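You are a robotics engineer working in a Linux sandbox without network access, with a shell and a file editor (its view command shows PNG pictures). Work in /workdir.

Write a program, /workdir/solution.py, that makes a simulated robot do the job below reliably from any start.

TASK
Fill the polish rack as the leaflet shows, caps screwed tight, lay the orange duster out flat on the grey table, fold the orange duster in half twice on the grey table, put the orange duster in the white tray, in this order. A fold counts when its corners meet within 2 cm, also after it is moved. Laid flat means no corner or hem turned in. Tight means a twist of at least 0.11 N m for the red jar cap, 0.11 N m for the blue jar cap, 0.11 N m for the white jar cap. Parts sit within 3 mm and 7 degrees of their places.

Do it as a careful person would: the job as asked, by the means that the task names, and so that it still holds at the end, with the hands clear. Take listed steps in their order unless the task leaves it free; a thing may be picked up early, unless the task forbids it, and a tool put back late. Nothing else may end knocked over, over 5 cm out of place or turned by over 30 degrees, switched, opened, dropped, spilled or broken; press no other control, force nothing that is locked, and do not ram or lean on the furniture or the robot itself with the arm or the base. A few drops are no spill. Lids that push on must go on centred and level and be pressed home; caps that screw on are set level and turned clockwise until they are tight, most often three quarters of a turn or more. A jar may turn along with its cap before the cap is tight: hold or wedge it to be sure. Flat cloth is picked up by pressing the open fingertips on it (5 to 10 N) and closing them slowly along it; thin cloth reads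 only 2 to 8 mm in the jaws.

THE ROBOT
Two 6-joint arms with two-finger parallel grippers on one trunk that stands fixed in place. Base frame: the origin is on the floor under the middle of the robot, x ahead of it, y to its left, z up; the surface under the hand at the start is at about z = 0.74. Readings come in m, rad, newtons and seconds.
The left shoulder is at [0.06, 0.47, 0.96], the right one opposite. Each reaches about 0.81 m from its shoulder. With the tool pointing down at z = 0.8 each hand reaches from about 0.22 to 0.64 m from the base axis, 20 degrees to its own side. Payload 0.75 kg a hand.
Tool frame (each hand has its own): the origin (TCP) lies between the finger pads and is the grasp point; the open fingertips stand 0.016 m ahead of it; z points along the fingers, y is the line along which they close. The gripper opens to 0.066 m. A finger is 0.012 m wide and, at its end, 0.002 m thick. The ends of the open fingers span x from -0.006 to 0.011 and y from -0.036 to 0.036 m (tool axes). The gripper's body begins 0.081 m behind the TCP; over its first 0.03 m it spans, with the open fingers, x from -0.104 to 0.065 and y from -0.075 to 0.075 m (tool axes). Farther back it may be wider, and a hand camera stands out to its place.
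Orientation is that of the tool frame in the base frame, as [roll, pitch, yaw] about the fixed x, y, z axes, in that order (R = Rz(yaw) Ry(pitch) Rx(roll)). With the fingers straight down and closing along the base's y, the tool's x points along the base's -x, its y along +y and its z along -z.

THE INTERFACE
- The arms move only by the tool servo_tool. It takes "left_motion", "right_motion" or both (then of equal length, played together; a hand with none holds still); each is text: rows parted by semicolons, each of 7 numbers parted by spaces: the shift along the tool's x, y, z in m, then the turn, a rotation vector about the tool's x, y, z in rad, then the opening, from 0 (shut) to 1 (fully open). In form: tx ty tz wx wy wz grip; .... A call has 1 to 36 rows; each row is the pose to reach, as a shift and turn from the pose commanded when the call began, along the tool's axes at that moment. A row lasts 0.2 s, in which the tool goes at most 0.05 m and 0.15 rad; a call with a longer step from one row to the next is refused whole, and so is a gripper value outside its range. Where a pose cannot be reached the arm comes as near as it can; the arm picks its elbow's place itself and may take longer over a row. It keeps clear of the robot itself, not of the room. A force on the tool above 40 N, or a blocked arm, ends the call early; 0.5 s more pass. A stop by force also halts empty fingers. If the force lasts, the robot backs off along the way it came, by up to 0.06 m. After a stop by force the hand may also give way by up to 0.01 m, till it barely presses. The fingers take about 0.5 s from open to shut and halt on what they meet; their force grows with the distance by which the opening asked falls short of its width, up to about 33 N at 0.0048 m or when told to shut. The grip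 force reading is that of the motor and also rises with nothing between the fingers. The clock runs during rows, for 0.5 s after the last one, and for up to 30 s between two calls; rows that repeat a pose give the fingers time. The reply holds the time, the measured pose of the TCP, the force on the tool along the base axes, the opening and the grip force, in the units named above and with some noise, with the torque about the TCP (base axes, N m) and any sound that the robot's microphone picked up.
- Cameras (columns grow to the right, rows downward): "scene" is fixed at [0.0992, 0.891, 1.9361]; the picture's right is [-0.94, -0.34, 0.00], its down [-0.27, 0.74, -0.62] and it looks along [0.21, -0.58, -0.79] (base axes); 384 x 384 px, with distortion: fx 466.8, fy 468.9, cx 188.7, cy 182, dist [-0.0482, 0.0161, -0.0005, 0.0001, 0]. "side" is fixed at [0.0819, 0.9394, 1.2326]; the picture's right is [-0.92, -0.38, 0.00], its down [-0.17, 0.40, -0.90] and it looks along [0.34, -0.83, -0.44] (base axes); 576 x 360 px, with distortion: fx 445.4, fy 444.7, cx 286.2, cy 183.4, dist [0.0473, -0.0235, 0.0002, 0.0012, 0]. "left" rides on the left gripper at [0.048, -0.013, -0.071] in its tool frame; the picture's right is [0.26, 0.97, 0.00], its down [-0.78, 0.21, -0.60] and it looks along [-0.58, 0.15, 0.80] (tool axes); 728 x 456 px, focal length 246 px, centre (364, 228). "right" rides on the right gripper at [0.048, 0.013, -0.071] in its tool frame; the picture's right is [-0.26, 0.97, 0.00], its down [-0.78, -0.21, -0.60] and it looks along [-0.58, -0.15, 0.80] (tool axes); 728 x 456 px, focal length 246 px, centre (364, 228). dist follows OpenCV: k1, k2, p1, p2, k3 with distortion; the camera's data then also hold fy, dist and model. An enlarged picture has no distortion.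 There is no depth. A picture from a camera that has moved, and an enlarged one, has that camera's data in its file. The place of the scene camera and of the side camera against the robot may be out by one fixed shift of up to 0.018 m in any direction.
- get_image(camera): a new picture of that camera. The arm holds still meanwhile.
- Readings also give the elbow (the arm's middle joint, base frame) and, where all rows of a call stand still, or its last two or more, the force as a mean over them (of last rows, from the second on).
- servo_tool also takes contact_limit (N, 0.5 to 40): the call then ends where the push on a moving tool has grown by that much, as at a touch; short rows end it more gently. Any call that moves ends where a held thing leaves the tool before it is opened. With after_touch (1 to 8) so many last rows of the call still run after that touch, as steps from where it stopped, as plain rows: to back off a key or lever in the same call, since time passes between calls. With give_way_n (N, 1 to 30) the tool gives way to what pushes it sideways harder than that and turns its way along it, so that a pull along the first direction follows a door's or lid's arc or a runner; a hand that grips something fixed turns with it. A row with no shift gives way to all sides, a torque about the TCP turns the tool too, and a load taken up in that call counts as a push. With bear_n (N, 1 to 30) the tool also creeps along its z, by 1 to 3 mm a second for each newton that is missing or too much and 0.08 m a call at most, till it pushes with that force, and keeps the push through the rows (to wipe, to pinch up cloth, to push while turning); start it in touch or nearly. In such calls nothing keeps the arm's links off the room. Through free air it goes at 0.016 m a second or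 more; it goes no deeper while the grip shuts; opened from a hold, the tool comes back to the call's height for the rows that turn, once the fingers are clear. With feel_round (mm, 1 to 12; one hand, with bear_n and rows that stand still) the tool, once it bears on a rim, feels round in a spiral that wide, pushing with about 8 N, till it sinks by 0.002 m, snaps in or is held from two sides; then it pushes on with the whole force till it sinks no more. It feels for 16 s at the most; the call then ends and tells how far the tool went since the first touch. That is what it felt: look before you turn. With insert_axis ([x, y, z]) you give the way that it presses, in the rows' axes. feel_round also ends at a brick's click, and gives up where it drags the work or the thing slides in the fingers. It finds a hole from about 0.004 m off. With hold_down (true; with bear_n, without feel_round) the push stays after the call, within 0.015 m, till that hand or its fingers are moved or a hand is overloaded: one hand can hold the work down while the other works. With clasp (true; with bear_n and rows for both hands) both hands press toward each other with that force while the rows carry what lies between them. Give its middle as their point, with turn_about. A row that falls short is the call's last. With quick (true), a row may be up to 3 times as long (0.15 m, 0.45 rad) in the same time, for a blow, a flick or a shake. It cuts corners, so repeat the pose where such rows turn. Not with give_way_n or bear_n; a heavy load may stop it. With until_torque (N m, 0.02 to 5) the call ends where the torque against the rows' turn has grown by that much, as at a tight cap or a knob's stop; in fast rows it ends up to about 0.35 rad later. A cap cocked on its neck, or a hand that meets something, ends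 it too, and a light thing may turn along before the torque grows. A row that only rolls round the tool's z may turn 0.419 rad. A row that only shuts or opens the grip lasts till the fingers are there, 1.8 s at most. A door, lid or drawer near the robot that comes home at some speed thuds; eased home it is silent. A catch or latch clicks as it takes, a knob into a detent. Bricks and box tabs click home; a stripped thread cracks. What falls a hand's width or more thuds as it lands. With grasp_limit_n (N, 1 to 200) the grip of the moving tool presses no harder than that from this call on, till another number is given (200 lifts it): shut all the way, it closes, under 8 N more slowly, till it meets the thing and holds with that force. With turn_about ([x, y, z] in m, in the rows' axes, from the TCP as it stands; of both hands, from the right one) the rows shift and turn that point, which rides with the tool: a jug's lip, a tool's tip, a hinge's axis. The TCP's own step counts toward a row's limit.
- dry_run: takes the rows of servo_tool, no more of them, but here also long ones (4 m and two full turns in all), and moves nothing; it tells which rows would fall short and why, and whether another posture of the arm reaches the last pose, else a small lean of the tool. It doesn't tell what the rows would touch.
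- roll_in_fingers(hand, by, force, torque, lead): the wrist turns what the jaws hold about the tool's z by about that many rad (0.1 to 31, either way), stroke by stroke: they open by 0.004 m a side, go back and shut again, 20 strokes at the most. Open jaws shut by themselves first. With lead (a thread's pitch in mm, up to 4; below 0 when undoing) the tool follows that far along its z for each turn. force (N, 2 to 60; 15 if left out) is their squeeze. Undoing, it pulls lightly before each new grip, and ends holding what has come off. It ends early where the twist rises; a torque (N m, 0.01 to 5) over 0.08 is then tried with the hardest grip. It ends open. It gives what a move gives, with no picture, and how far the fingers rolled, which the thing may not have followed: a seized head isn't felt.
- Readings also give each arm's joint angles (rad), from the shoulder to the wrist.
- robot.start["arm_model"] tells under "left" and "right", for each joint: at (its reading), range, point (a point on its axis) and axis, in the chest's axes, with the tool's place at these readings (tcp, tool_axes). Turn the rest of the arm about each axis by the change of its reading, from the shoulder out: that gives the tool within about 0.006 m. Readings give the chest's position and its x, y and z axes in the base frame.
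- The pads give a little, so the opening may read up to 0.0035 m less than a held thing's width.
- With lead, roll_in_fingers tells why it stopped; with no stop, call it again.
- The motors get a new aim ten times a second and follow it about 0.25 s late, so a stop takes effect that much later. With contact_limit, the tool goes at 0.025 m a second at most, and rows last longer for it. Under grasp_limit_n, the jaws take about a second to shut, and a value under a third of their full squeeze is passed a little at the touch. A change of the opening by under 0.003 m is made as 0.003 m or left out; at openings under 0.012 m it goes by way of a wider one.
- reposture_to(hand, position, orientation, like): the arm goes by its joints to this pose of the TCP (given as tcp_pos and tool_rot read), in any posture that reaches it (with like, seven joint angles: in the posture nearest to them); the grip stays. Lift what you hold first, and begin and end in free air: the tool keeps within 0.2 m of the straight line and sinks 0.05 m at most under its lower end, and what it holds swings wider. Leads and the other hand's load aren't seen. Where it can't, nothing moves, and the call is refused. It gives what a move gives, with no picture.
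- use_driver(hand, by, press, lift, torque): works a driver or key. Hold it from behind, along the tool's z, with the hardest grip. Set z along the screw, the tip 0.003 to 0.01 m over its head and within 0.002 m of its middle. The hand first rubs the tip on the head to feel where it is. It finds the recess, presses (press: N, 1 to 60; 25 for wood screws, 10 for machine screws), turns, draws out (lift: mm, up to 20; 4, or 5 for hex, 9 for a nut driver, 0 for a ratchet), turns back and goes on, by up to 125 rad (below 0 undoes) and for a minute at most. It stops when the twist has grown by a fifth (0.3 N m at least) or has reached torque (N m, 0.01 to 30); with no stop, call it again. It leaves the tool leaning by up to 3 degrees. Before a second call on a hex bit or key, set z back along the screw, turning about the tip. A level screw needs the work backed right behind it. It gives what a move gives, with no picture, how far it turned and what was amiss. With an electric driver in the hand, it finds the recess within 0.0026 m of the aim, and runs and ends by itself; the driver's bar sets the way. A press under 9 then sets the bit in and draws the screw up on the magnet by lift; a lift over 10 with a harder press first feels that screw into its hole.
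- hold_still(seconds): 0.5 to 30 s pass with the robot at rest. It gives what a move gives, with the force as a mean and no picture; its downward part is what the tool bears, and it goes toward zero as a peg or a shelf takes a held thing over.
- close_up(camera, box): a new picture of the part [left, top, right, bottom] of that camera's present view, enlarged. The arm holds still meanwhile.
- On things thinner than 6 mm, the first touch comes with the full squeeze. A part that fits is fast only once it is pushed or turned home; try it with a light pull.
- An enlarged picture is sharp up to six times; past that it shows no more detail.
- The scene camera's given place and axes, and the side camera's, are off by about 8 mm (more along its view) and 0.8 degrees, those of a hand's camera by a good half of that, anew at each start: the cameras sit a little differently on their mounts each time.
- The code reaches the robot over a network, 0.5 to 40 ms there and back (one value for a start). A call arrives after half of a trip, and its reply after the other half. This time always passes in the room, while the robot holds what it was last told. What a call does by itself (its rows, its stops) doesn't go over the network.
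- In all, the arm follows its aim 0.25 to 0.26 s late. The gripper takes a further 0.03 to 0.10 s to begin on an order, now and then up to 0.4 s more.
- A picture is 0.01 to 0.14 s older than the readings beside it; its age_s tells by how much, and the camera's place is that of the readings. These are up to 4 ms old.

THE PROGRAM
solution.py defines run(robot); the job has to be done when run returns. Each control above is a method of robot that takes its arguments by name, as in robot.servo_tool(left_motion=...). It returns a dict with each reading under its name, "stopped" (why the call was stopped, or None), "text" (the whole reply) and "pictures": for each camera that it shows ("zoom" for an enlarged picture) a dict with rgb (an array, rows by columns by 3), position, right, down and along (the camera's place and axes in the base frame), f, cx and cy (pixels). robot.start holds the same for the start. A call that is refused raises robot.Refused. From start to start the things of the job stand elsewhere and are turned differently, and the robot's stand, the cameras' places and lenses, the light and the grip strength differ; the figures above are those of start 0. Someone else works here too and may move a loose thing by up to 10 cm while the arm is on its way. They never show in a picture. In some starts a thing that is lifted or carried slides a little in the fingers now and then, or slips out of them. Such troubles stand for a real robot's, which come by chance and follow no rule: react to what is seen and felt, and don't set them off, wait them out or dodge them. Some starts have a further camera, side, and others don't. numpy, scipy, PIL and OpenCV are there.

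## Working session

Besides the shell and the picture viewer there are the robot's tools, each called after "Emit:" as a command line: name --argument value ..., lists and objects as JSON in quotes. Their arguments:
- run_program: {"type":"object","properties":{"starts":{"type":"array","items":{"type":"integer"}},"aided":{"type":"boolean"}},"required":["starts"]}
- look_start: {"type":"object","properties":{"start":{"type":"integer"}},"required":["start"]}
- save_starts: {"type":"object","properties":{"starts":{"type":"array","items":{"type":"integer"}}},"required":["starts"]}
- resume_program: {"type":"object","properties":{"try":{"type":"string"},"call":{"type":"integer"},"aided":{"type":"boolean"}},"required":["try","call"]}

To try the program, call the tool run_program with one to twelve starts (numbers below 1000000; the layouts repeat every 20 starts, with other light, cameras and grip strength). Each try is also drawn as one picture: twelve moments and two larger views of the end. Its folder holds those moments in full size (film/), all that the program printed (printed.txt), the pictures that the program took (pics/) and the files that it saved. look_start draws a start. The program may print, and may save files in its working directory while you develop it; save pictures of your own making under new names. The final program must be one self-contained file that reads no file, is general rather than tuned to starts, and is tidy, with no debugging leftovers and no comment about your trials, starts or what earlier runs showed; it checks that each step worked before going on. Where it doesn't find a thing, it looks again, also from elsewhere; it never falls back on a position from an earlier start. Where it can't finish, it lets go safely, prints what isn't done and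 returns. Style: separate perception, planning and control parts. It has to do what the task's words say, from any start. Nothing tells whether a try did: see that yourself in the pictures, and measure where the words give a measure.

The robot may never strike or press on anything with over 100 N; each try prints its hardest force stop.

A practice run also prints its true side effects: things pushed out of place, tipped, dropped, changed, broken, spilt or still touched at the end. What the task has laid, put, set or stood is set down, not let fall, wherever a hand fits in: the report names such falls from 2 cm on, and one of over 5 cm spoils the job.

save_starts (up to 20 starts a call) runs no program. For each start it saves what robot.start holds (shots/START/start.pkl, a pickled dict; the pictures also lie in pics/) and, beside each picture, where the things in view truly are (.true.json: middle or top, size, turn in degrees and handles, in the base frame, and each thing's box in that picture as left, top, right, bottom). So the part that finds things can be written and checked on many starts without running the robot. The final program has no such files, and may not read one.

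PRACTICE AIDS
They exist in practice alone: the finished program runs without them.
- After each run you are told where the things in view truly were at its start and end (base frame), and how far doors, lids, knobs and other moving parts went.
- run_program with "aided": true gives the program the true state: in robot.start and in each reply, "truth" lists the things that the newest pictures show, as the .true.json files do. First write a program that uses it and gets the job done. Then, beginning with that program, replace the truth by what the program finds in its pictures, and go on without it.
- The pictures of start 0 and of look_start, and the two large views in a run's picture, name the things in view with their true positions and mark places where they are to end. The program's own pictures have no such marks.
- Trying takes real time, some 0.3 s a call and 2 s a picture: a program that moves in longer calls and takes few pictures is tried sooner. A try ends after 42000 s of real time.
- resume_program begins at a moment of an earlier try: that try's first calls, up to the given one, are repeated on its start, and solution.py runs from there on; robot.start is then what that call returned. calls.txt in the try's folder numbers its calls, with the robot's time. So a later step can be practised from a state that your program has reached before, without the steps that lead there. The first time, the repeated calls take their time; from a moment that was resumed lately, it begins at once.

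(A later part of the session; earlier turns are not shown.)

```bash
cd /workdir && cat src/e_parts.py src/f_table.py src/g_cloth.py src/h_plan.py
```

```text
# ======================================================================================
# Perception: jars, caps and blocks
# ======================================================================================

@dataclass
class Form:
    """A part's model, which stands on the origin, and how it may be held."""
    shape: Shape
    size: tuple
    turns: int
    shoulder: float
    bite: float

    @property
    def points(self):
        return np.vstack(self.shape.solids)


JAR = Form(Shape([rounded_box(0.034, 0.034, 0.0417, 0.0034), np.vstack([ring(0.0115, 0.0417), ring(0.0105, 0.053)])],
                 [ring(0.0105, 0.053)]), (0.034, 0.034, 0.053), turns=4, shoulder=0.0417, bite=0.019)
CAP = Form(Shape([np.vstack([ring(0.0154, 0), ring(0.0154, 0.0102), ring(0.0151, 0.0133), ring(0.0128, 0.015)])],
                 [ring(0.0151, 0.0133)], 0.0015), (0.031, 0.031, 0.015), turns=24, shoulder=0.015, bite=0.011)
BLOCK = Form(Shape([rounded_box(0.046, 0.0174, 0.056, 0.002)], [rectangle(0, 0, 0.0457, 0.0163, 0.0555)]),
             (0.046, 0.018, 0.056), turns=2, shoulder=0.056, bite=0.026)
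# How far a cap reaches down over the jar's neck when it is set on, and when it is tight.
CAP_SET, CAP_TIGHT = 0.006, 0.0105
THREAD_LEAD = 0.0033 / (2 * np.pi)


@dataclass(eq=False)
class Part:
    """One of the things that go into the rack; its tint is given as a middle and a spread."""
    name: str
    form: Form
    pocket: str
    tint: tuple
    spread: tuple
    frame: np.ndarray = None


def leaflet_parts():
    """The parts in the order in which the leaflet puts them in."""
    return [Part("coarse jar", JAR, "coarse", (0.33, -0.09, -0.1), (0.09, 0.06, 0.35)),
            Part("fine jar", JAR, "fine", (-0.12, 0.13, 0.05), (0.06, 0.06, 0.3)),
            Part("finish jar", JAR, "finish", (0.03, -0.1, 0.12), (0.04, 0.045, 0.3)),
            Part("red cap", CAP, "coarse", (0.95, -0.09, -0.6), (0.2, 0.1, 0.45)),
            Part("blue cap", CAP, "fine", (-0.31, 0.56, -0.55), (0.12, 0.12, 0.4)),
            Part("white cap", CAP, "finish", (0.02, -0.035, 0.22), (0.04, 0.04, 0.2)),
            Part("rough block", BLOCK, "rough", (-0.57, -0.53, -0.5), (0.12, 0.12, 0.45)),
            Part("smooth block", BLOCK, "smooth", (0.18, -1.08, -0.25), (0.12, 0.2, 0.45))]


def top_candidates(views, part, place, reach, taken):
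    """Places at which the views show a patch of the part's colour at the height of its top, likeliest first."""
    chart = Chart(place - reach - 0.03, place + reach + 0.03, MAT + part.form.size[2] - 0.002, 0.002)
    votes, voters = 0.0, 0.6
    for view in views:
        seen = view.sees(chart.points)
        votes += seen * np.exp(-0.5 * norm((view.tints(chart.points) - part.tint) / part.spread) ** 2)
        voters += seen
    share = ((votes / voters) ** 1.5).astype(np.float32)
    score = cv2.GaussianBlur(share, (0, 0), 3) - 0.7 * cv2.GaussianBlur(share, (0, 0), 9)
    for outline in taken:
        cv2.fillConvexPoly(score, cv2.convexHull(chart.cells(outline).astype(np.int32)), 0)
    peaks = (score == cv2.dilate(score, np.ones((13, 13)))) & (score > max(0.015, 0.3 * score.max()))
    return chart.points[peaks][np.argsort(-score[peaks])[:3]]


def resting_poses(form, place):
    """Ways to stand at a place: upright on the mat or the table, or tipped as on the mat's edge."""
    yaws = [0] if form is CAP else np.arange(0, 2 * np.pi / form.turns - 0.01, np.radians(11.25))
    tilts = [(MAT, np.zeros(3)), (TABLE, np.zeros(3))]
    tilts += [(TABLE, slope * heading(angle)) for slope in ((0.22, 0.38) if form is CAP else (0.24,))
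              for angle in np.radians(np.arange(0, 360, 45))]
    poses = []
    for yaw, (ground, tilt) in itertools.product(yaws, tilts):
        turn = rot(tilt) @ rot(yaw * Z)
        lowest = (form.shape.solids[0] @ turn[2]).min()
        poses.append(pose(turn, at_height(place - turn[:, 2] * form.size[2], ground - lowest)))
    return poses


def best_pose(views, form, guesses, like=np.eye(4), tilt=0.3):
    """Slides the guessed poses about over the pictures' edges, then fits the most promising ones."""
    shifts = Chart((-0.014, -0.014), (0.015, 0.015), 0, 0.002).points.reshape(-1, 1, 3)
    support = np.zeros((len(guesses), len(shifts)))
    for view in views:
        blur = max(1.0, 0.001 * view.focal / norm(guesses[0][:3, 3] - view.eye))
        field = line_field(view.rgb / view.white(), blur) * view.clear[..., None]
        for k, guess in enumerate(guesses):
            points, directions = form.shape.edges(apply(inv(guess), view.eye))
            ends = view.project(apply(guess, [points, points + 1e-3 * directions]))
            found = pixels(field, view.project(apply(guess, points) + shifts))
            support[k] += (found * line_vectors(ends[1] - ends[0])).sum(axis=2).mean(axis=1)
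    starts = [shifted(guesses[k], shifts[np.argmax(support[k]), 0]) for k in np.argsort(-support.max(axis=1))[:5]]
    best = max((fit_shape(views, form.shape, start, (0.004, 0.003, 0.002, 0.0015), (0.02, 0.02, 0.02, tilt, tilt, 0.3))
                for start in starts), key=lambda fit: fit.merit)
    best.frame = turned_like(form, best.frame, like)
    return best


def turned_like(form, frame, like):
    """Of all the poses in which the part looks the same, the one that is nearest to `like`."""
    spin = bearing(frame[:3, :3].T @ like[:3, 0])
    return frame @ pose(rot((spin if form is CAP else spin - wrap(spin, 2 * np.pi / form.turns)) * Z))


def fit_in_hand(view, form, expected):
    """The pose of a held part, which may have slid or swivelled between the jaws."""
    jaw_axis = np.abs(view.tool[:3, 1] @ expected[:3, :3])
    slack = (0.01,) * 3 + ((0.1,) * 3 if form is CAP else tuple(0.004 + 0.2 * jaw_axis ** 2))
    pads, fits = view.tool @ pose(position=0.01 * Z), []
    for swivel, slide in itertools.product((0, -0.17, 0.17, -0.38, 0.38, -0.65, 0.65), (0, 0.005, -0.005)):
        start = pads @ nudge([0, 0, slide, 0, swivel, 0]) @ inv(pads) @ expected
        fits.append(fit_shape([view], form.shape, start, (0.004, 0.0025, 0.0015, 0.001), slack))
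        if fits[-1].matched > 0.8:
            break
    best = max(fits, key=lambda fit: fit.matched - 8 * norm(fit.frame[:3, 3] - expected[:3, 3]))
    best.frame = turned_like(form, best.frame, expected)
    return best


def fit_in_seat(view, part, seat):
    """The pose of a part that stands in or just over its seat, or None if the view shows no such part."""
    starts = [shifted(seat, rise * Z) for rise in (0, 0.005, 0.01)]
    floor = seat[2, 3] - 1 if part.form is CAP else seat[2, 3] + RACK_TOP - RACK_FLOOR + 0.002
    best = max((fit_shape([view], part.form.shape, start, (0.003, 0.002, 0.0012), (0.003, 0.003, 0.02, 0.05, 0.05, 0.1), floor)
                for start in starts), key=lambda fit: fit.merit)
    if best.matched < 0.62 or best.visible < 0.3 or norm((inv(seat) @ best.frame)[:2, 3]) > 0.004:
        return None
    return best.frame


def rests_on_table(form, frame):
    lowest = apply(frame, form.points)[:, 2].min()
    return TABLE - 0.009 < lowest < MAT + 0.009


def find_part(views, part, place, reach, taken):
    """The pose of a loose part within reach of a place and outside the outlines that are taken, or None."""
    fits = [best_pose(views, part.form, resting_poses(part.form, top))
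            for top in top_candidates(views, part, place, reach, taken)]
    fits = [fit for fit in fits if fit.visible > 0.4 and fit.matched > 0.45 and rests_on_table(part.form, fit.frame)]
    if not fits:
        return None
    frame = max(fits, key=lambda fit: fit.merit).frame
    if angle_between(frame[:3, 2], Z) < 0.11:
        upright = turning(frame[:3, 2], Z) @ frame[:3, :3]
        return pose(upright, apply(frame, part.form.size[2] * Z) - part.form.size[2] * Z)
    return frame


def solid_boxes(form, frame):
    """Boxes that stand on the part's frame and together enclose it."""
    return [(frame, (*np.ptp(solid[:, :2], axis=0), solid[:, 2].max())) for solid in form.shape.solids]


# ======================================================================================
# Perception: the dish, the tray and the free part of the table
# ======================================================================================

def tray_pattern(name, size, radius, insets, turns, likeness):
    bend = [radius * heading(angle) for angle in np.linspace(0, 2 * np.pi, 16, endpoint=False) + np.pi / 16]
    rims = [np.array([point + np.sign(point) * [size[0] / 2 - radius - inset, size[1] / 2 - radius - inset, 0] + size[2] * Z
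                      for point in bend]) for inset in insets]
    return Pattern(name, size, Shape([], rims, 0.003), along_outline(rectangle(0, 0, *size), sum(size[:2]) / 3)[0], turns, likeness)


DISH = tray_pattern("dish", (0.21, 0.24, 0.03), 0.016, [0.0021], 2, lambda red, green, blue: np.clip(4 * (blue - red) / (blue + red), 0, 1))
TRAY = tray_pattern("tray", (0.215, 0.215, 0.025), 0.008, [0, 0.004], 4,
                    lambda red, green, blue: np.clip(6 * (np.minimum(red, blue) - 1), -0.5, 1))


def find_tray(view, pattern, place, reach):
    """The pose of the dish or the tray within reach of a place, or None."""
    floor = np.vstack([along_outline(pattern.box(-inset)[:4], 0.01)[0] for inset in (0.02, 0.035, 0.05)]) + 0.004 * Z
    for guess in pattern.guesses(view, at_height(place, TABLE), reach):
        fit = fit_shape([view], pattern.shape, guess, (0.008, 0.005, 0.003), (0.03, 0.03, 1e-4, 1e-4, 1e-4, 0.2))
        points = apply(fit.frame, floor)
        colours, white = view.colours(points[view.sees(points)]), view.white()
        colours = colours[orangeness(colours, white) < 0] / white + 0.03
        if fit.visible > 0.6 and fit.matched > 0.2 and len(colours) > 30 and np.median(pattern.likeness(*colours.T)) > 0.4:
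            return fit.frame
    return None


def bare_run(view, start, direction):
    """How far bare table stretches from a point, as the median over some lines side by side; None if out of sight."""
    steps = np.arange(0, 0.45, 0.002)
    lines = start + steps[:, None] * direction + np.linspace(-0.04, 0.04, 9)[:, None, None] * np.cross(Z, direction)
    seen = view.sees(lines)
    ends = np.argmin(seen & np.all(np.abs(view.tints(lines)) < [0.12, 0.12, 0.45], axis=-1), axis=1)
    sure = seen[np.arange(len(ends)), np.minimum(ends + 3, len(steps) - 1)] & (ends > 0)
    return np.median(steps[ends[sure]]) if sure.sum() > 3 else None


# ======================================================================================
# Perception: the duster
# ======================================================================================

SIDE = 0.27
THICKNESS = 0.004
STEP = 0.002


def orangeness(colours, white):
    """Above zero for the duster's colour, below it for everything else."""
    red, green, blue = np.moveaxis(colours / white + 0.01, -1, 0)
    return np.minimum(np.log(red / green) - 0.31, np.log(green / blue) - 0.12)


def evenly_spaced(outline):
    """A closed outline, smoothed, running anticlockwise in steps of STEP."""
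    if np.cross(outline, np.roll(outline, -1, axis=0))[:, 2].sum() < 0:
        outline = outline[::-1]
    outline = np.mean([np.roll(outline, shift, axis=0) for shift in range(-2, 3)], axis=0)
    way = np.r_[0, np.cumsum(norm(np.diff(outline, axis=0)))]
    return np.column_stack([np.interp(np.arange(0, way[-1] + STEP / 2, STEP), way, values) for values in outline.T])


class Spread:
    """The duster's outline, as far as all the views agree on it."""

    def __init__(self, views, z=TABLE + THICKNESS):
        self.chart = chart = Chart((0.15, -0.7), (0.85, 0.6), z, 0.0015)
        seen = np.array([view.sees(chart.points, 0.02) for view in views])
        orange = np.array([orangeness(view.colours(chart.points), view.white()) > 0 for view in views]) & seen
        mask = (orange.any(axis=0) & (orange == seen).all(axis=0)).astype(np.uint8)
        mask = cv2.morphologyEx(cv2.morphologyEx(mask, cv2.MORPH_CLOSE, np.ones((3, 3))), cv2.MORPH_OPEN, np.ones((3, 3)))
        contours, _ = cv2.findContours(mask, cv2.RETR_EXTERNAL, cv2.CHAIN_APPROX_NONE)
        contour = max(contours, key=cv2.contourArea, default=np.zeros((1, 1, 2), np.int32))
        self.area = cv2.contourArea(contour) * chart.cell ** 2
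        self.outline = evenly_spaced(chart.place(contour[:, 0]))
        self.mask = cv2.drawContours(np.zeros_like(mask), [contour], -1, 1, cv2.FILLED)
        self.centre = chart.points[self.mask > 0].mean(axis=0)
        blind = cv2.dilate((~seen.any(axis=0)).astype(np.uint8), np.ones((7, 7)))
        self.unseen = self.outline[pixels(blind, chart.cells(self.outline) + 0.5) > 0]

    def at(self, index):
        return self.outline[np.asarray(index) % len(self.outline)]

    def angles(self, reach):
        """The outline's inner angle at each of its points, measured over `reach` steps to either side."""
        ahead, behind = (np.roll(self.outline, shift, axis=0) - self.outline for shift in (-reach, reach))
        return (bearing(behind.T) - bearing(ahead.T)) % (2 * np.pi)

    def tips(self):
        """The outline's sharp points: their indices, and how much each looks like a corner of the duster."""
        near, middle, far = (self.angles(reach) for reach in (8, 14, 20))
        sharpness = near + middle
        sharpest = np.min([np.roll(sharpness, shift) for shift in range(-10, 11)], axis=0)
        found = np.flatnonzero((sharpness == sharpest) & (middle < 2.3))
        misfit = ((near - 1.75) / 0.5) ** 2 + ((middle - 1.65) / 0.45) ** 2 + ((far - 1.6) / 0.5) ** 2
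        return found, np.exp(-misfit[found] / 2)

    def inward(self, index):
        return unit(np.cross(Z, self.at(index + 5) - self.at(index - 5)))

    def axis(self, direction):
        """The way along a side of a squarish outline that is nearest to a direction."""
        angle = np.radians(cv2.minAreaRect(self.outline[:, :2].astype(np.float32))[2])
        return heading(bearing(direction) + wrap(angle - bearing(direction), np.pi / 2))

    def corners(self):
        """The far left, far right, near left and near right corners of a squarish outline."""
        ahead = self.axis(X)
        return self.outline[[np.argmax(self.outline @ (a * ahead + b * np.cross(Z, ahead))) for a in (1, -1) for b in (1, -1)]]

    def edge(self, point, inward):
        """Where the outline crosses the line through a point near it."""
        offsets = (self.outline - point) * [1, 1, 0]
        near = (norm(np.cross(offsets, inward)) < 0.006) & (norm(offsets) < 0.04)
        if not near.any():
            raise Setback("the duster's edge is not where it should be")
        return self.outline[near].mean(axis=0)

    def is_rectangle(self, depth, width, tolerance):
        far_left, far_right, near_left, near_right = self.corners()
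        spans = [far_left - near_left, far_right - near_right, far_left - far_right, near_left - near_right,
                 far_left - near_right, far_right - near_left]
        wanted = np.repeat([depth, width, np.hypot(depth, width)], 2)
        return not len(self.unseen) and np.all(np.abs(norm(spans) - wanted) < tolerance) and self.area > 0.94 * depth * width

    def left_end(self, expected):
        """The far left corner of the duster folded once, and the way its far hem runs into it; None if it does not show."""
        index = np.argmax(self.outline @ (X + Y) - 9 * (norm((self.outline - expected)[:, :2]) > 0.06))
        far_hem, left_hem = self.at(index - np.arange(8, 40)), self.at(index + np.arange(8, 50))
        onward, nearward = unit(far_hem[:8].mean(axis=0) - far_hem[-8:].mean(axis=0)), unit(left_hem[-8:].mean(axis=0) - left_hem[:8].mean(axis=0))
        if (norm((self.at(index) - expected)[:2]) > 0.06 or abs(onward @ nearward) > 0.25
                or norm(self.unseen - self.at(index)).min(initial=1) < 0.06):
            return None
        onward = unit(0.4 * onward + 0.6 * np.cross(nearward, Z))
        far = np.cross(onward, Z)
        return np.median(left_hem[:20] @ onward) * onward + np.median(far_hem[:15] @ far) * far + self.outline[0, 2] * Z, onward

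    def handle(self, index, corner):
        """Where the inner fingertip lands for a pinch at a corner or a hem, the way inward, and its leeway."""
        inward = unit(unit(self.at(index + 12) - self.at(index)) + unit(self.at(index - 12) - self.at(index))) if corner else self.inward(index)
        return at_height(self.at(index) + (0.031 if corner else 0.024) * inward, TABLE), inward, 0.95 if corner else 0.6

    def handle_pairs(self):
        """Pairs of places that may lie on one hem, the likeliest first.

        Each comes with its merit and with how far apart the hands may draw it. The first place is a corner.
        """
        (indices, likeness), found = self.tips(), []
        likeness = 0.1 + 0.9 * likeness
        for a, b in itertools.combinations(range(len(indices)), 2):
            chord, steps = norm(self.at(indices[a]) - self.at(indices[b])), indices[b] - indices[a]
            way = STEP * min(steps, len(self.outline) - steps)
            merit = likeness[a] * likeness[b] * (0.6 + 0.4 * np.exp(-((way - SIDE) / 0.03) ** 2)) * np.interp(chord, [0.1, 0.15, 0.28, 0.3], [0, 1, 1, 0.1])
            if merit > 0:
                found.append((merit, [self.handle(indices[k], True) for k in (a, b)], 0.22 if merit > 0.2 else chord - 0.02))
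        for k, sense in itertools.product(range(len(indices)), (1, -1)):
            for steps in range(20, 132, 2):
                stretch = self.at(indices[k] + sense * np.arange(steps + 1)) - self.at(indices[k])
                if norm(np.cross(stretch, unit(stretch[-1]))).max() > 0.008:
                    break
            if steps * STEP > 0.14:
                handles = [self.handle(indices[k], True), self.handle(indices[k] + sense * (steps - 14), False)]
                found.append((0.5 * likeness[k] * steps * STEP / SIDE, handles, 0))
        return sorted(found, key=lambda pair: -pair[0])


# ======================================================================================
# Planning
# ======================================================================================

SIGHT_LINE = unit(np.array([-0.23, 0.0, 1.0]))


def parking(arm):
    """Where a hand waits, high up and to its own side."""
    place = arm.shoulder + [0.22, -0.06 * arm.sense, 0.1]
    return pose(downward(arm.bearing_to(place)), place)


def looking_at(arm, target, turn, distance):
    """The tool pose of this orientation whose camera has the target in clear view past the fingers."""
    eye = arm.true_mount(arm.errors)[:3, 3]
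    return pose(turn, target - turn @ (eye + SIGHT_LINE * distance))


def sight_test(arm):
    """A function that tells which points the camera would see from a tool pose, past the open fingers."""
    mount = arm.true_mount(arm.errors)
    clear = cv2.erode(clear_of_fingers(mount, FULL_OPENING), np.ones((21, 21)))

    def in_sight(frame, points):
        columns, rows = np.clip(pinhole(frame @ mount, points), 0, PICTURE - 1).astype(int).T
        return clear[rows, columns] > 0

    return in_sight


def vantage(arm, points, side=None):
    """A pose from which the camera sees the points, from near by and steeply above, or from the given side."""
    centre, in_sight, options = np.mean(points, axis=0), sight_test(arm), []
    home = arm.bearing_to(centre)
    for lean, swing, roll, distance in itertools.product(np.arange(-0.3, 0.8, 0.12), (-0.8, 0, 0.8),
                                                         np.linspace(-1.6, 1.6, 9), (0.17, 0.22, 0.28, 0.35, 0.42)):
        frame = looking_at(arm, centre, downward(home + roll, lean, home + swing), distance)
        if frame[2, 3] > TABLE + 0.11 and frame[0, 3] > 0.2 and arm.reaches(frame):
            rays = unit(apply(frame, arm.mount[:3, 3]) - points)
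            steepness = rays[:, 2] if side is None else np.maximum(rays @ unit(Z + 0.6 * side), 0)
            options.append((np.mean(in_sight(frame, points) * steepness ** 1.5) - 0.4 * distance - 0.02 * abs(roll), frame))
    if not options:
        raise Setback(f"the {arm.side} hand cannot get a view of {np.round(centre, 2)}")
    return max(options, key=lambda option: option[0])[1]


def calibration_poses(arm, pattern, frame, count):
    """Poses that see the pattern and differ as much as possible in every joint."""
    centre, in_sight, options = frame[:3, 3], sight_test(arm), []
    marks = apply(frame, pattern.shape.edges(Z)[0][::12])
    steepest = 0.45 if norm(centre - arm.shoulder) < 0.7 else 0.8
    low, high = ([0.22, -0.55], [centre[0], 0.15]) if pattern is RACK else ([centre[0] - 0.08, -0.1], [centre[0] + 0.15, 0.15])
    draws = np.random.default_rng(0).uniform([*low, 0.14, -1.7, 0, -np.pi], [*high, 0.42, 1.7, steepest, np.pi], (12000, 6))
    for x, y, height, roll, lean, toward in draws:
        place = np.array([x, centre[1] + y, TABLE + height])
        tool = pose(downward(arm.bearing_to(place) + roll, lean, toward), place)
        if angle_between(place - centre, Z) < 1.0 and in_sight(tool, marks).mean() > 0.85 and arm.reaches(tool, 0.1):
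            joints = arm.solve(tool)
            if abs(joints[3]) < 0.9 and 0.4 < joints[4] < 1.9:
                options.append((tool, joints * [2, 1.5, 1, 1.5, 1, 1], norm(place - centre) + 0.08))
    if len(options) < count:
        raise Setback(f"the {arm.side} hand cannot get the {pattern.name} into view")
    nearest = min(distance for _, _, distance in options)
    postures = np.array([posture for _, posture, _ in options])
    merit = np.array([(nearest / distance) ** 0.7 for _, _, distance in options])
    chosen = [int(np.argmin(norm(postures - postures.mean(axis=0))))]
    while len(chosen) < count:
        chosen.append(int(np.argmax(merit * norm(postures[:, None] - postures[chosen]).min(axis=1))))
    tour = chosen[:1]
    while len(tour) < count:
        tour.append(min(set(chosen) - set(tour), key=lambda k: norm(postures[k] - postures[tour[-1]])))
    return [options[k][0] for k in tour]
```

```bash
cd /workdir && cat src/i_grips.py src/i_hands.py src/j_job.py
```

```text
PAD = np.array([0.002, 0.0, FINGERTIP])
PALM = np.array(list(itertools.product(np.linspace(-0.104, 0.065, 9), np.linspace(-0.075, 0.075, 7), [-0.081])))


def hand_points(opening):
    """Points all over the fingers and the underside of the gripper's body."""
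    depths = np.r_[FINGERTIP, np.arange(0.012, -0.06, -0.006)]
    halves, thicknesses = (np.interp(-depths, -FINGER[:, 0], FINGER[:, k]) for k in (1, 2))
    fingers = [[PAD[0] + x * half, side * (opening / 2 + y * thick), z] for z, half, thick in zip(depths, halves, thicknesses)
               for x in (-1, 0, 1) for y in (0, 0.5, 1) for side in (-1, 1)]
    return np.vstack([fingers, PALM])


def clearance(points, boxes):
    """The least distance from the points to any of the (frame, size) boxes, which stand on their frames."""
    gaps = [norm(np.maximum(np.abs(apply(inv(frame), points) - size[2] / 2 * Z) - np.divide(size, 2), 0)).min(initial=1.0)
            for frame, size in boxes]
    return min(gaps, default=1.0)


@dataclass
class Grip:
    """A way to hold a part: the tool's pose in the part's frame, the width held and the jaws' opening beforehand."""
    tool: np.ndarray
    width: float
    opening: float


def grips_on(form):
    """The ways to take a part by its sides, each with a cost."""
    quarters = max(4, form.turns)
    for k, lean, play in itertools.product(range(quarters), (0, -0.2, 0.2, -0.4, 0.4), (0.012, 0.007)):
        turn = downward(2 * np.pi * k / quarters, lean)
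        width = form.size[1 - k % 2]
        pinched = (form.shoulder - form.bite / 2) * Z
        pad = FINGERTIP * Z if form is CAP else PAD
        tool = pose(turn, pinched - turn @ (pad - (form.bite / 2 - 0.004 * abs(lean)) * Z))
        yield abs(lean) + 30 * (0.012 - play) + 2 * (width > 0.04), Grip(tool, width, width + play)


def squared_in_jaws(held, grip):
    """A part's pose in the tool's frame once the flat jaws have centred it and turned it square."""
    middle = apply(grip.tool, PAD - 0.008 * Z)
    turn = turning(held[:3, :3] @ grip.tool[:3, 1], Y) @ held[:3, :3]
    return pose(turn, apply(held, middle) * [1, 0, 1] - turn @ middle)


def nearest_reachable(arm, frame):
    """The pose itself, or else the same with the fingers leaned outward as little as will do."""
    for lean in np.arange(0, 1.0, 0.04):
        turn = rot(lean * heading(arm.bearing_to(frame[:3, 3]) - np.pi / 2)) @ frame[:3, :3]
        leaned = pose(turn, apply(frame, PAD) - turn @ PAD)
        if arm.reaches(leaned, 0.01):
            return leaned
    raise Setback(f"the {arm.side} hand cannot reach {np.round(frame[:3, 3], 2)}")


def posture_cost(arm, frame):
    """Grows toward the end of the arm's reach and of the wrist's roll; endless where the pose is out of reach."""
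    if not (arm.reaches(frame, 0.03) and arm.reaches(shifted(frame, 0.05 * Z), -0.02)):
        return np.inf
    joints = arm.solve(frame)
    return 0.08 * joints[5] ** 2 + 2 * max(0, arm.low[2] + 0.35 - joints[2])


def crowding(tool, opening, boxes):
    """Grows as the hand comes near any of the boxes; endless where it would touch."""
    gap = clearance(apply(tool, hand_points(opening)), boxes)
    return np.inf if gap < 0.0015 else 80 * max(0, 0.007 - gap)


def choose_turn(arm, form, seat, grip, roll, boxes):
    """The cost and pose of the best among the turns in which a held part fits its seat.

    Jaws that close across the rack are preferred, since a jar that catches on a rim then cannot swivel in them.
    """
    options = []
    for k in range(form.turns):
        turned = seat @ pose(rot(2 * np.pi * k / form.turns * Z))
        tool = turned @ grip.tool
        along = abs(tool[:3, 1] @ seat[:3, 1]) if form is JAR else 0.0
        options.append((posture_cost(arm, tool) + 0.1 * abs(arm.solve(tool)[5] - roll) + 0.7 * along, turned))
    options.sort(key=lambda option: option[0])
    return min(((cost + 0.5 * crowding(turned @ grip.tool, grip.width + 0.006, boxes), turned) for cost, turned in options[:4]),
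               key=lambda option: option[0])


def choose_grip(arm, part, seat, boxes):
    """The best grip for taking a part and setting it into its seat."""
    best = (np.inf, None)
    for cost, grip in sorted(grips_on(part.form), key=lambda option: option[0]):
        taking = part.frame @ grip.tool
        cost += posture_cost(arm, taking) + 6 * abs(taking[2, 1]) * (part.form is CAP)
        if cost < best[0]:
            cost += crowding(taking, grip.opening, boxes)
        if cost < best[0]:
            cost += choose_turn(arm, part.form, seat, grip, arm.solve(taking)[5], boxes)[0]
            best = min(best, (cost, grip), key=lambda option: option[0])
    if best[1] is None:
        raise Setback(f"there is no way to take the {part.name}")
    return best[1]


def lowest_crossing(arm, goal, load, boxes):
    """The lowest level way over to a goal on which the hand and its load (points in the tool's frame) keep clear."""
    here, ways = arm.tool, []
    points = np.vstack([load, hand_points(arm.opening)])
    across = np.cross(Z, goal[:3, 3] - here[:3, 3])
    for swerve in (0, -0.25, 0.25, -0.5, 0.5):
        middle = shifted(arm.true_tool(arm.route([goal], 2)[0], arm.errors), swerve * across)
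        tools = [arm.true_tool(joints, arm.errors) for joints in arm.route([middle, goal], 16)]
        swept = np.vstack([apply(pose(tool[:3, :3], tool[:3, 3] * [1, 1, 0]), points) for tool in [here, *tools]])
        for z in np.arange(max(here[2, 3], goal[2, 3]), TABLE + 0.2, 0.005):
            if clearance(swept[swept[:, 2] + z < TABLE + 0.09] + z * Z, boxes) > 0.011:
                break
        way = [pose(frame[:3, :3], at_height(frame[:3, 3], z)) for frame in (here, middle, goal)]
        if all(arm.reaches(frame, -0.02) for frame in way):
            ways.append((z + 0.02 * abs(swerve), way))
    if not ways:
        raise Setback("there is no clear way to the rack")
    return min(ways, key=lambda option: option[0])[1]


# The hand as boxes in the tool's frame: the rail, the camera, the bracket, the wrist, the fingers' roots and their ends.
HAND = np.array([[[-40, -78, -125], [40, 78, -81]], [[30, -30, -110], [66, 30, -65]], [[-112, -35, -180], [-30, 35, -95]],
                 [[-45, -45, -260], [45, 45, -125]], [[-16, -55, -81], [16, 55, -30]], [[-8, -35, -30], [8, 35, 16]]]) / 1000
HAND_SKIN = np.array([low + (high - low) * [a, b, c] for low, high in HAND for a in np.linspace(0, 1, 4)
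                      for b in np.linspace(0, 1, 4) for c in (0, 0.5, 1) if {0, 1} & {a, b}])
LEANS = np.array(sorted(([a, b, 0] for a in np.arange(-15, 16) * 0.08 for b in np.arange(-15, 16) * 0.08), key=norm))
UPRIGHT = np.zeros(3)
PINCH_WIDTH = 0.042
STAND = (pose(), (0.35, 1.3, 0.855))


def tip_of(frame):
    return apply(frame, FINGERTIP * Z)


def yaw_of(frame):
    return bearing(-turning(frame[:3, 2], -Z) @ frame[:3, 0])


def lean_of(frame):
    """A level vector that points the way the fingers lean and is as long as the lean's angle."""
    return unit(frame[:3, 2] * [1, 1, 0]) * angle_between(frame[:3, 2], -Z)


def at_tip(tip, yaw, lean):
    turn = downward(yaw, norm(lean), bearing(lean))
    return pose(turn, tip - FINGERTIP * turn[:, 2])


def hand_gap(a, b):
    """The least distance between two hands."""
    points = np.vstack([apply(inv(a) @ b, HAND_SKIN), apply(inv(b) @ a, HAND_SKIN)])[:, None]
    return norm(np.maximum(np.maximum(HAND[:, 0] - points, points - HAND[:, 1]), 0)).min()


def usable(arm, frame, boxes):
    """Whether a pose is in reach, with the wrist well bent and the hand clear of the robot's stand, the table and the boxes."""
    if not (arm.reaches(frame, 0.08) and arm.solve(frame)[4] > 0.3):
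        return False
    body = apply(frame, HAND_SKIN[HAND_SKIN[:, 2] < -0.02])
    return body[:, 2].min() > TABLE + 0.004 and clearance(body, [STAND, *boxes]) > 0.008


def stances(arm, tip, yaw, lean, boxes, count=40):
    """The usable poses with the fingertips at a point that lean most nearly as wished, each with a cost."""
    frames = ((extra @ extra, at_tip(tip, yaw, lean + extra)) for extra in LEANS if norm(lean + extra) < 1.2)
    found = list(itertools.islice((option for option in frames if usable(arm, option[1], boxes)), count))
    if not found:
        raise Setback(f"the {arm.side} hand cannot reach {np.round(tip, 2)}")
    return found


def pinch_stances(arm, inner, inward, slack, width, boxes, turn=0.0, tilts=(0.0,)):
    """Poses with one fingertip at `inner` and the other outward of it, give or take `slack`, each with a cost.

    The wrist keeps room for a later `turn`. A tilt makes the fingers point that much inward.
    """
    found = []
    for stray, half in itertools.product(np.unique(np.linspace(-slack, slack, 9)), (-np.pi / 2, np.pi / 2)):
        closing = heading(bearing(inward) + stray)
        tip, yaw = inner - width / 2 * closing, bearing(closing) + half
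        roll = wrap(yaw - arm.bearing_to(tip))
        if clearance([inner, inner - width * closing], boxes) < 0.014:
            continue
        for lean, tilt in itertools.product(np.arange(-0.6, 0.95, 0.1), tilts) if max(abs(roll), abs(roll + turn)) < 2.4 else []:
            frame = at_tip(tip, yaw, lean * heading(yaw) + tilt * closing)
            if usable(arm, frame, boxes) and arm.reaches(shifted(frame, 0.06 * Z)):
                found.append((0.6 * stray ** 2 + 0.5 * lean ** 2 + 2 * abs(tilt - tilts[0]) + 0.05 * (abs(roll) + abs(roll + turn)), frame))
    if not found:
        raise Setback(f"the {arm.side} hand cannot pinch at {np.round(inner, 2)}")
    return found


def tipped(arm, tip, way, tilt, lean, boxes):
    """A waypoint at which the jaws close along a way and point along it by as much of a tilt as the arm can give them."""
    for share in np.linspace(1, 0, 21):
        frame = at_tip(tip, bearing(way) - np.pi / 2, lean * np.cross(way, Z))
        frame[:3, :3] = rot(share * tilt * np.cross(way, Z)) @ frame[:3, :3]
        waypoint = tip, yaw_of(frame), lean_of(frame)
        if usable(arm, at_tip(*waypoint), boxes):
            break
    return waypoint


def within_reach(arm, point):
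    """The point, or else the nearest one that the arm can hold its fingertips at."""
    outward = (point - arm.shoulder) * [1, 1, 0]
    return point - unit(outward) * max(0, norm(outward) - np.interp(point[2], [TABLE, TABLE + 0.2, TABLE + 0.4], [0.67, 0.75, 0.71]))


def cheapest(options):
    """From each arm's (cost, pose) options, the cheapest choice in which the hands keep apart; also gives its cost."""
    for choice in sorted(itertools.product(*options.values()), key=lambda choice: sum(cost for cost, _ in choice)):
        frames = [frame for _, frame in choice]
        if len(frames) == 1 or hand_gap(*frames) > 0.04:
            return dict(zip(options, frames)), sum(cost for cost, _ in choice)
    raise Setback("the hands would be in each other's way")


def plan_hem_pinch(arms, spread, boxes):
    """Chooses two places on the crumpled duster for the hands, if there are any.

    Returns the hands' poses, how far apart to draw them, and how far left of the hem's middle they then are.
    """
    best = (0,)
    for merit, handles, length in spread.handle_pairs()[:8]:
        for sense in (1, -1):
            span = sense * (handles[0][0] - handles[1][0])
            turn = wrap(np.pi / 2 - bearing(span))
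            if abs(turn) > 1.8 or merit < best[0]:
                continue
            try:
                frames, cost = cheapest({arm: pinch_stances(arm, *handle, PINCH_WIDTH, boxes, turn, (0, 0.15))
                                         for arm, handle in zip(arms, handles[::sense])})
            except Setback:
                continue
            offset = 0 if length else sense * max(0, 0.225 - norm(span)) / 2
            best = max(best, (merit * np.exp(-0.2 * cost - 0.05 * abs(turn)), frames, length, offset), key=lambda plan: plan[0])
    return best[1:]


# ======================================================================================
# The job
# ======================================================================================

class Bench:
    """Knows where the rack, the dish and the tray stand, and calibrates the arms on them."""

    def __init__(self, body):
        self.body = body
        self.rack = self.dish = self.tray = None

    def view_of(self, arm, points, side=None):
        """A picture of the points from one hand, with the other one out of the way."""
        goals = {arm: vantage(arm, points, side)}
        for other in set(self.body.arms) - {arm}:
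            if min(norm(other.tool[:3, 3] - place) for place in (goals[arm][:3, 3], np.mean(points, axis=0))) < 0.38:
                goals[other] = parking(other)
        self.body.move(goals, grip=1, rest=1)
        return self.body.look(arm)

    def search_rack(self, arm):
        for y, lean in ((0.35, 0.45), (0.35, 0.2), (0.15, 0.45), (0.55, 0.45), (0.35, 0.7), (-0.05, 0.6)):
            self.body.move({arm: pose(downward(0, lean), [0.36, y, TABLE + 0.28])}, grip=1, rest=2)
            guess = RACK.guesses(self.body.look(arm), [0.5, y, MAT], 0.28)[0]
            rack = RACK.spot(self.body.look(arm, apply(guess, RACK_OUTLINE), 0.04), guess)
            if rack is not None:
                self.rack = rack_pose(*rack[:2, 3], bearing(rack[:3, 0]))
                return
        raise Setback("the rack was not found")

    def locate(self, pattern, place):
        """Finds the dish or the tray near a place, or else farther off, and measures it from over its middle."""
        for shift in ([0, 0, 0], [0, 0.15, 0], [0, -0.15, 0], [-0.12, 0, 0], [0.1, 0, 0]):
            centre = at_height(place, TABLE) + shift
            frame = find_tray(self.view_of(self.body.right, centre + pattern.box(0.05)), pattern, centre, 0.22)
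            if frame is not None:
                frame = find_tray(self.view_of(self.body.right, apply(frame, pattern.box(0.015))), pattern, frame[:3, 3], 0.11)
            if frame is not None:
                return frame
        raise Setback(f"the {pattern.name} was not found")

    def sight(self, arm, pattern, frames, free, sightings):
        """Views a pattern from many postures; tells whether one set of the arm's errors explains nearly all views."""
        misfit, earlier = [], len(sightings)
        for tool in calibration_poses(arm, pattern, frames[pattern], 10 if pattern is RACK else 7):
            if arm.reaches(tool, 0):
                self.body.move({arm: tool}, rest=3)
                view = self.body.look(arm, apply(frames[pattern], pattern.marks), 0.025 if len(sightings) > 2 else 0.06)
                frame = pattern.spot(view, frames[pattern])
                if frame is not None:
                    sightings.append((view, pattern, view.project(apply(frame, pattern.marks))))
                    misfit = calibrate(arm, sightings, frames, free)
        return len(sightings) - earlier >= (7 if pattern is RACK else 4) and np.sort(misfit)[-2] < 1.5

    def prepare_left(self):
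        left, right = self.body.arms
        self.body.move({right: parking(right)})
        for _ in range(3):
            self.search_rack(left)
            frames = {RACK: self.rack}
            if self.sight(left, RACK, frames, RACK, []):
                self.rack = frames[RACK]
                return
        raise Setback("the left arm could not be calibrated")

    def prepare_right(self):
        """The rack ties the right arm to the left one, and the dish gives it its height over the table."""
        left, right = self.body.arms
        for _ in range(3):
            self.body.move({left: parking(left)})
            frames, sightings = {RACK: self.rack}, []
            if self.sight(right, RACK, frames, None, sightings):
                frames[DISH] = self.locate(DISH, right.shoulder + [0.35, 0.17, 0])
                if self.sight(right, DISH, frames, DISH, sightings):
                    self.dish = frames[DISH]
                    self.body.move({right: parking(right)})
                    return
            self.body.move({right: parking(right)})
            self.search_rack(left)
        raise Setback("the right arm could not be calibrated")
```

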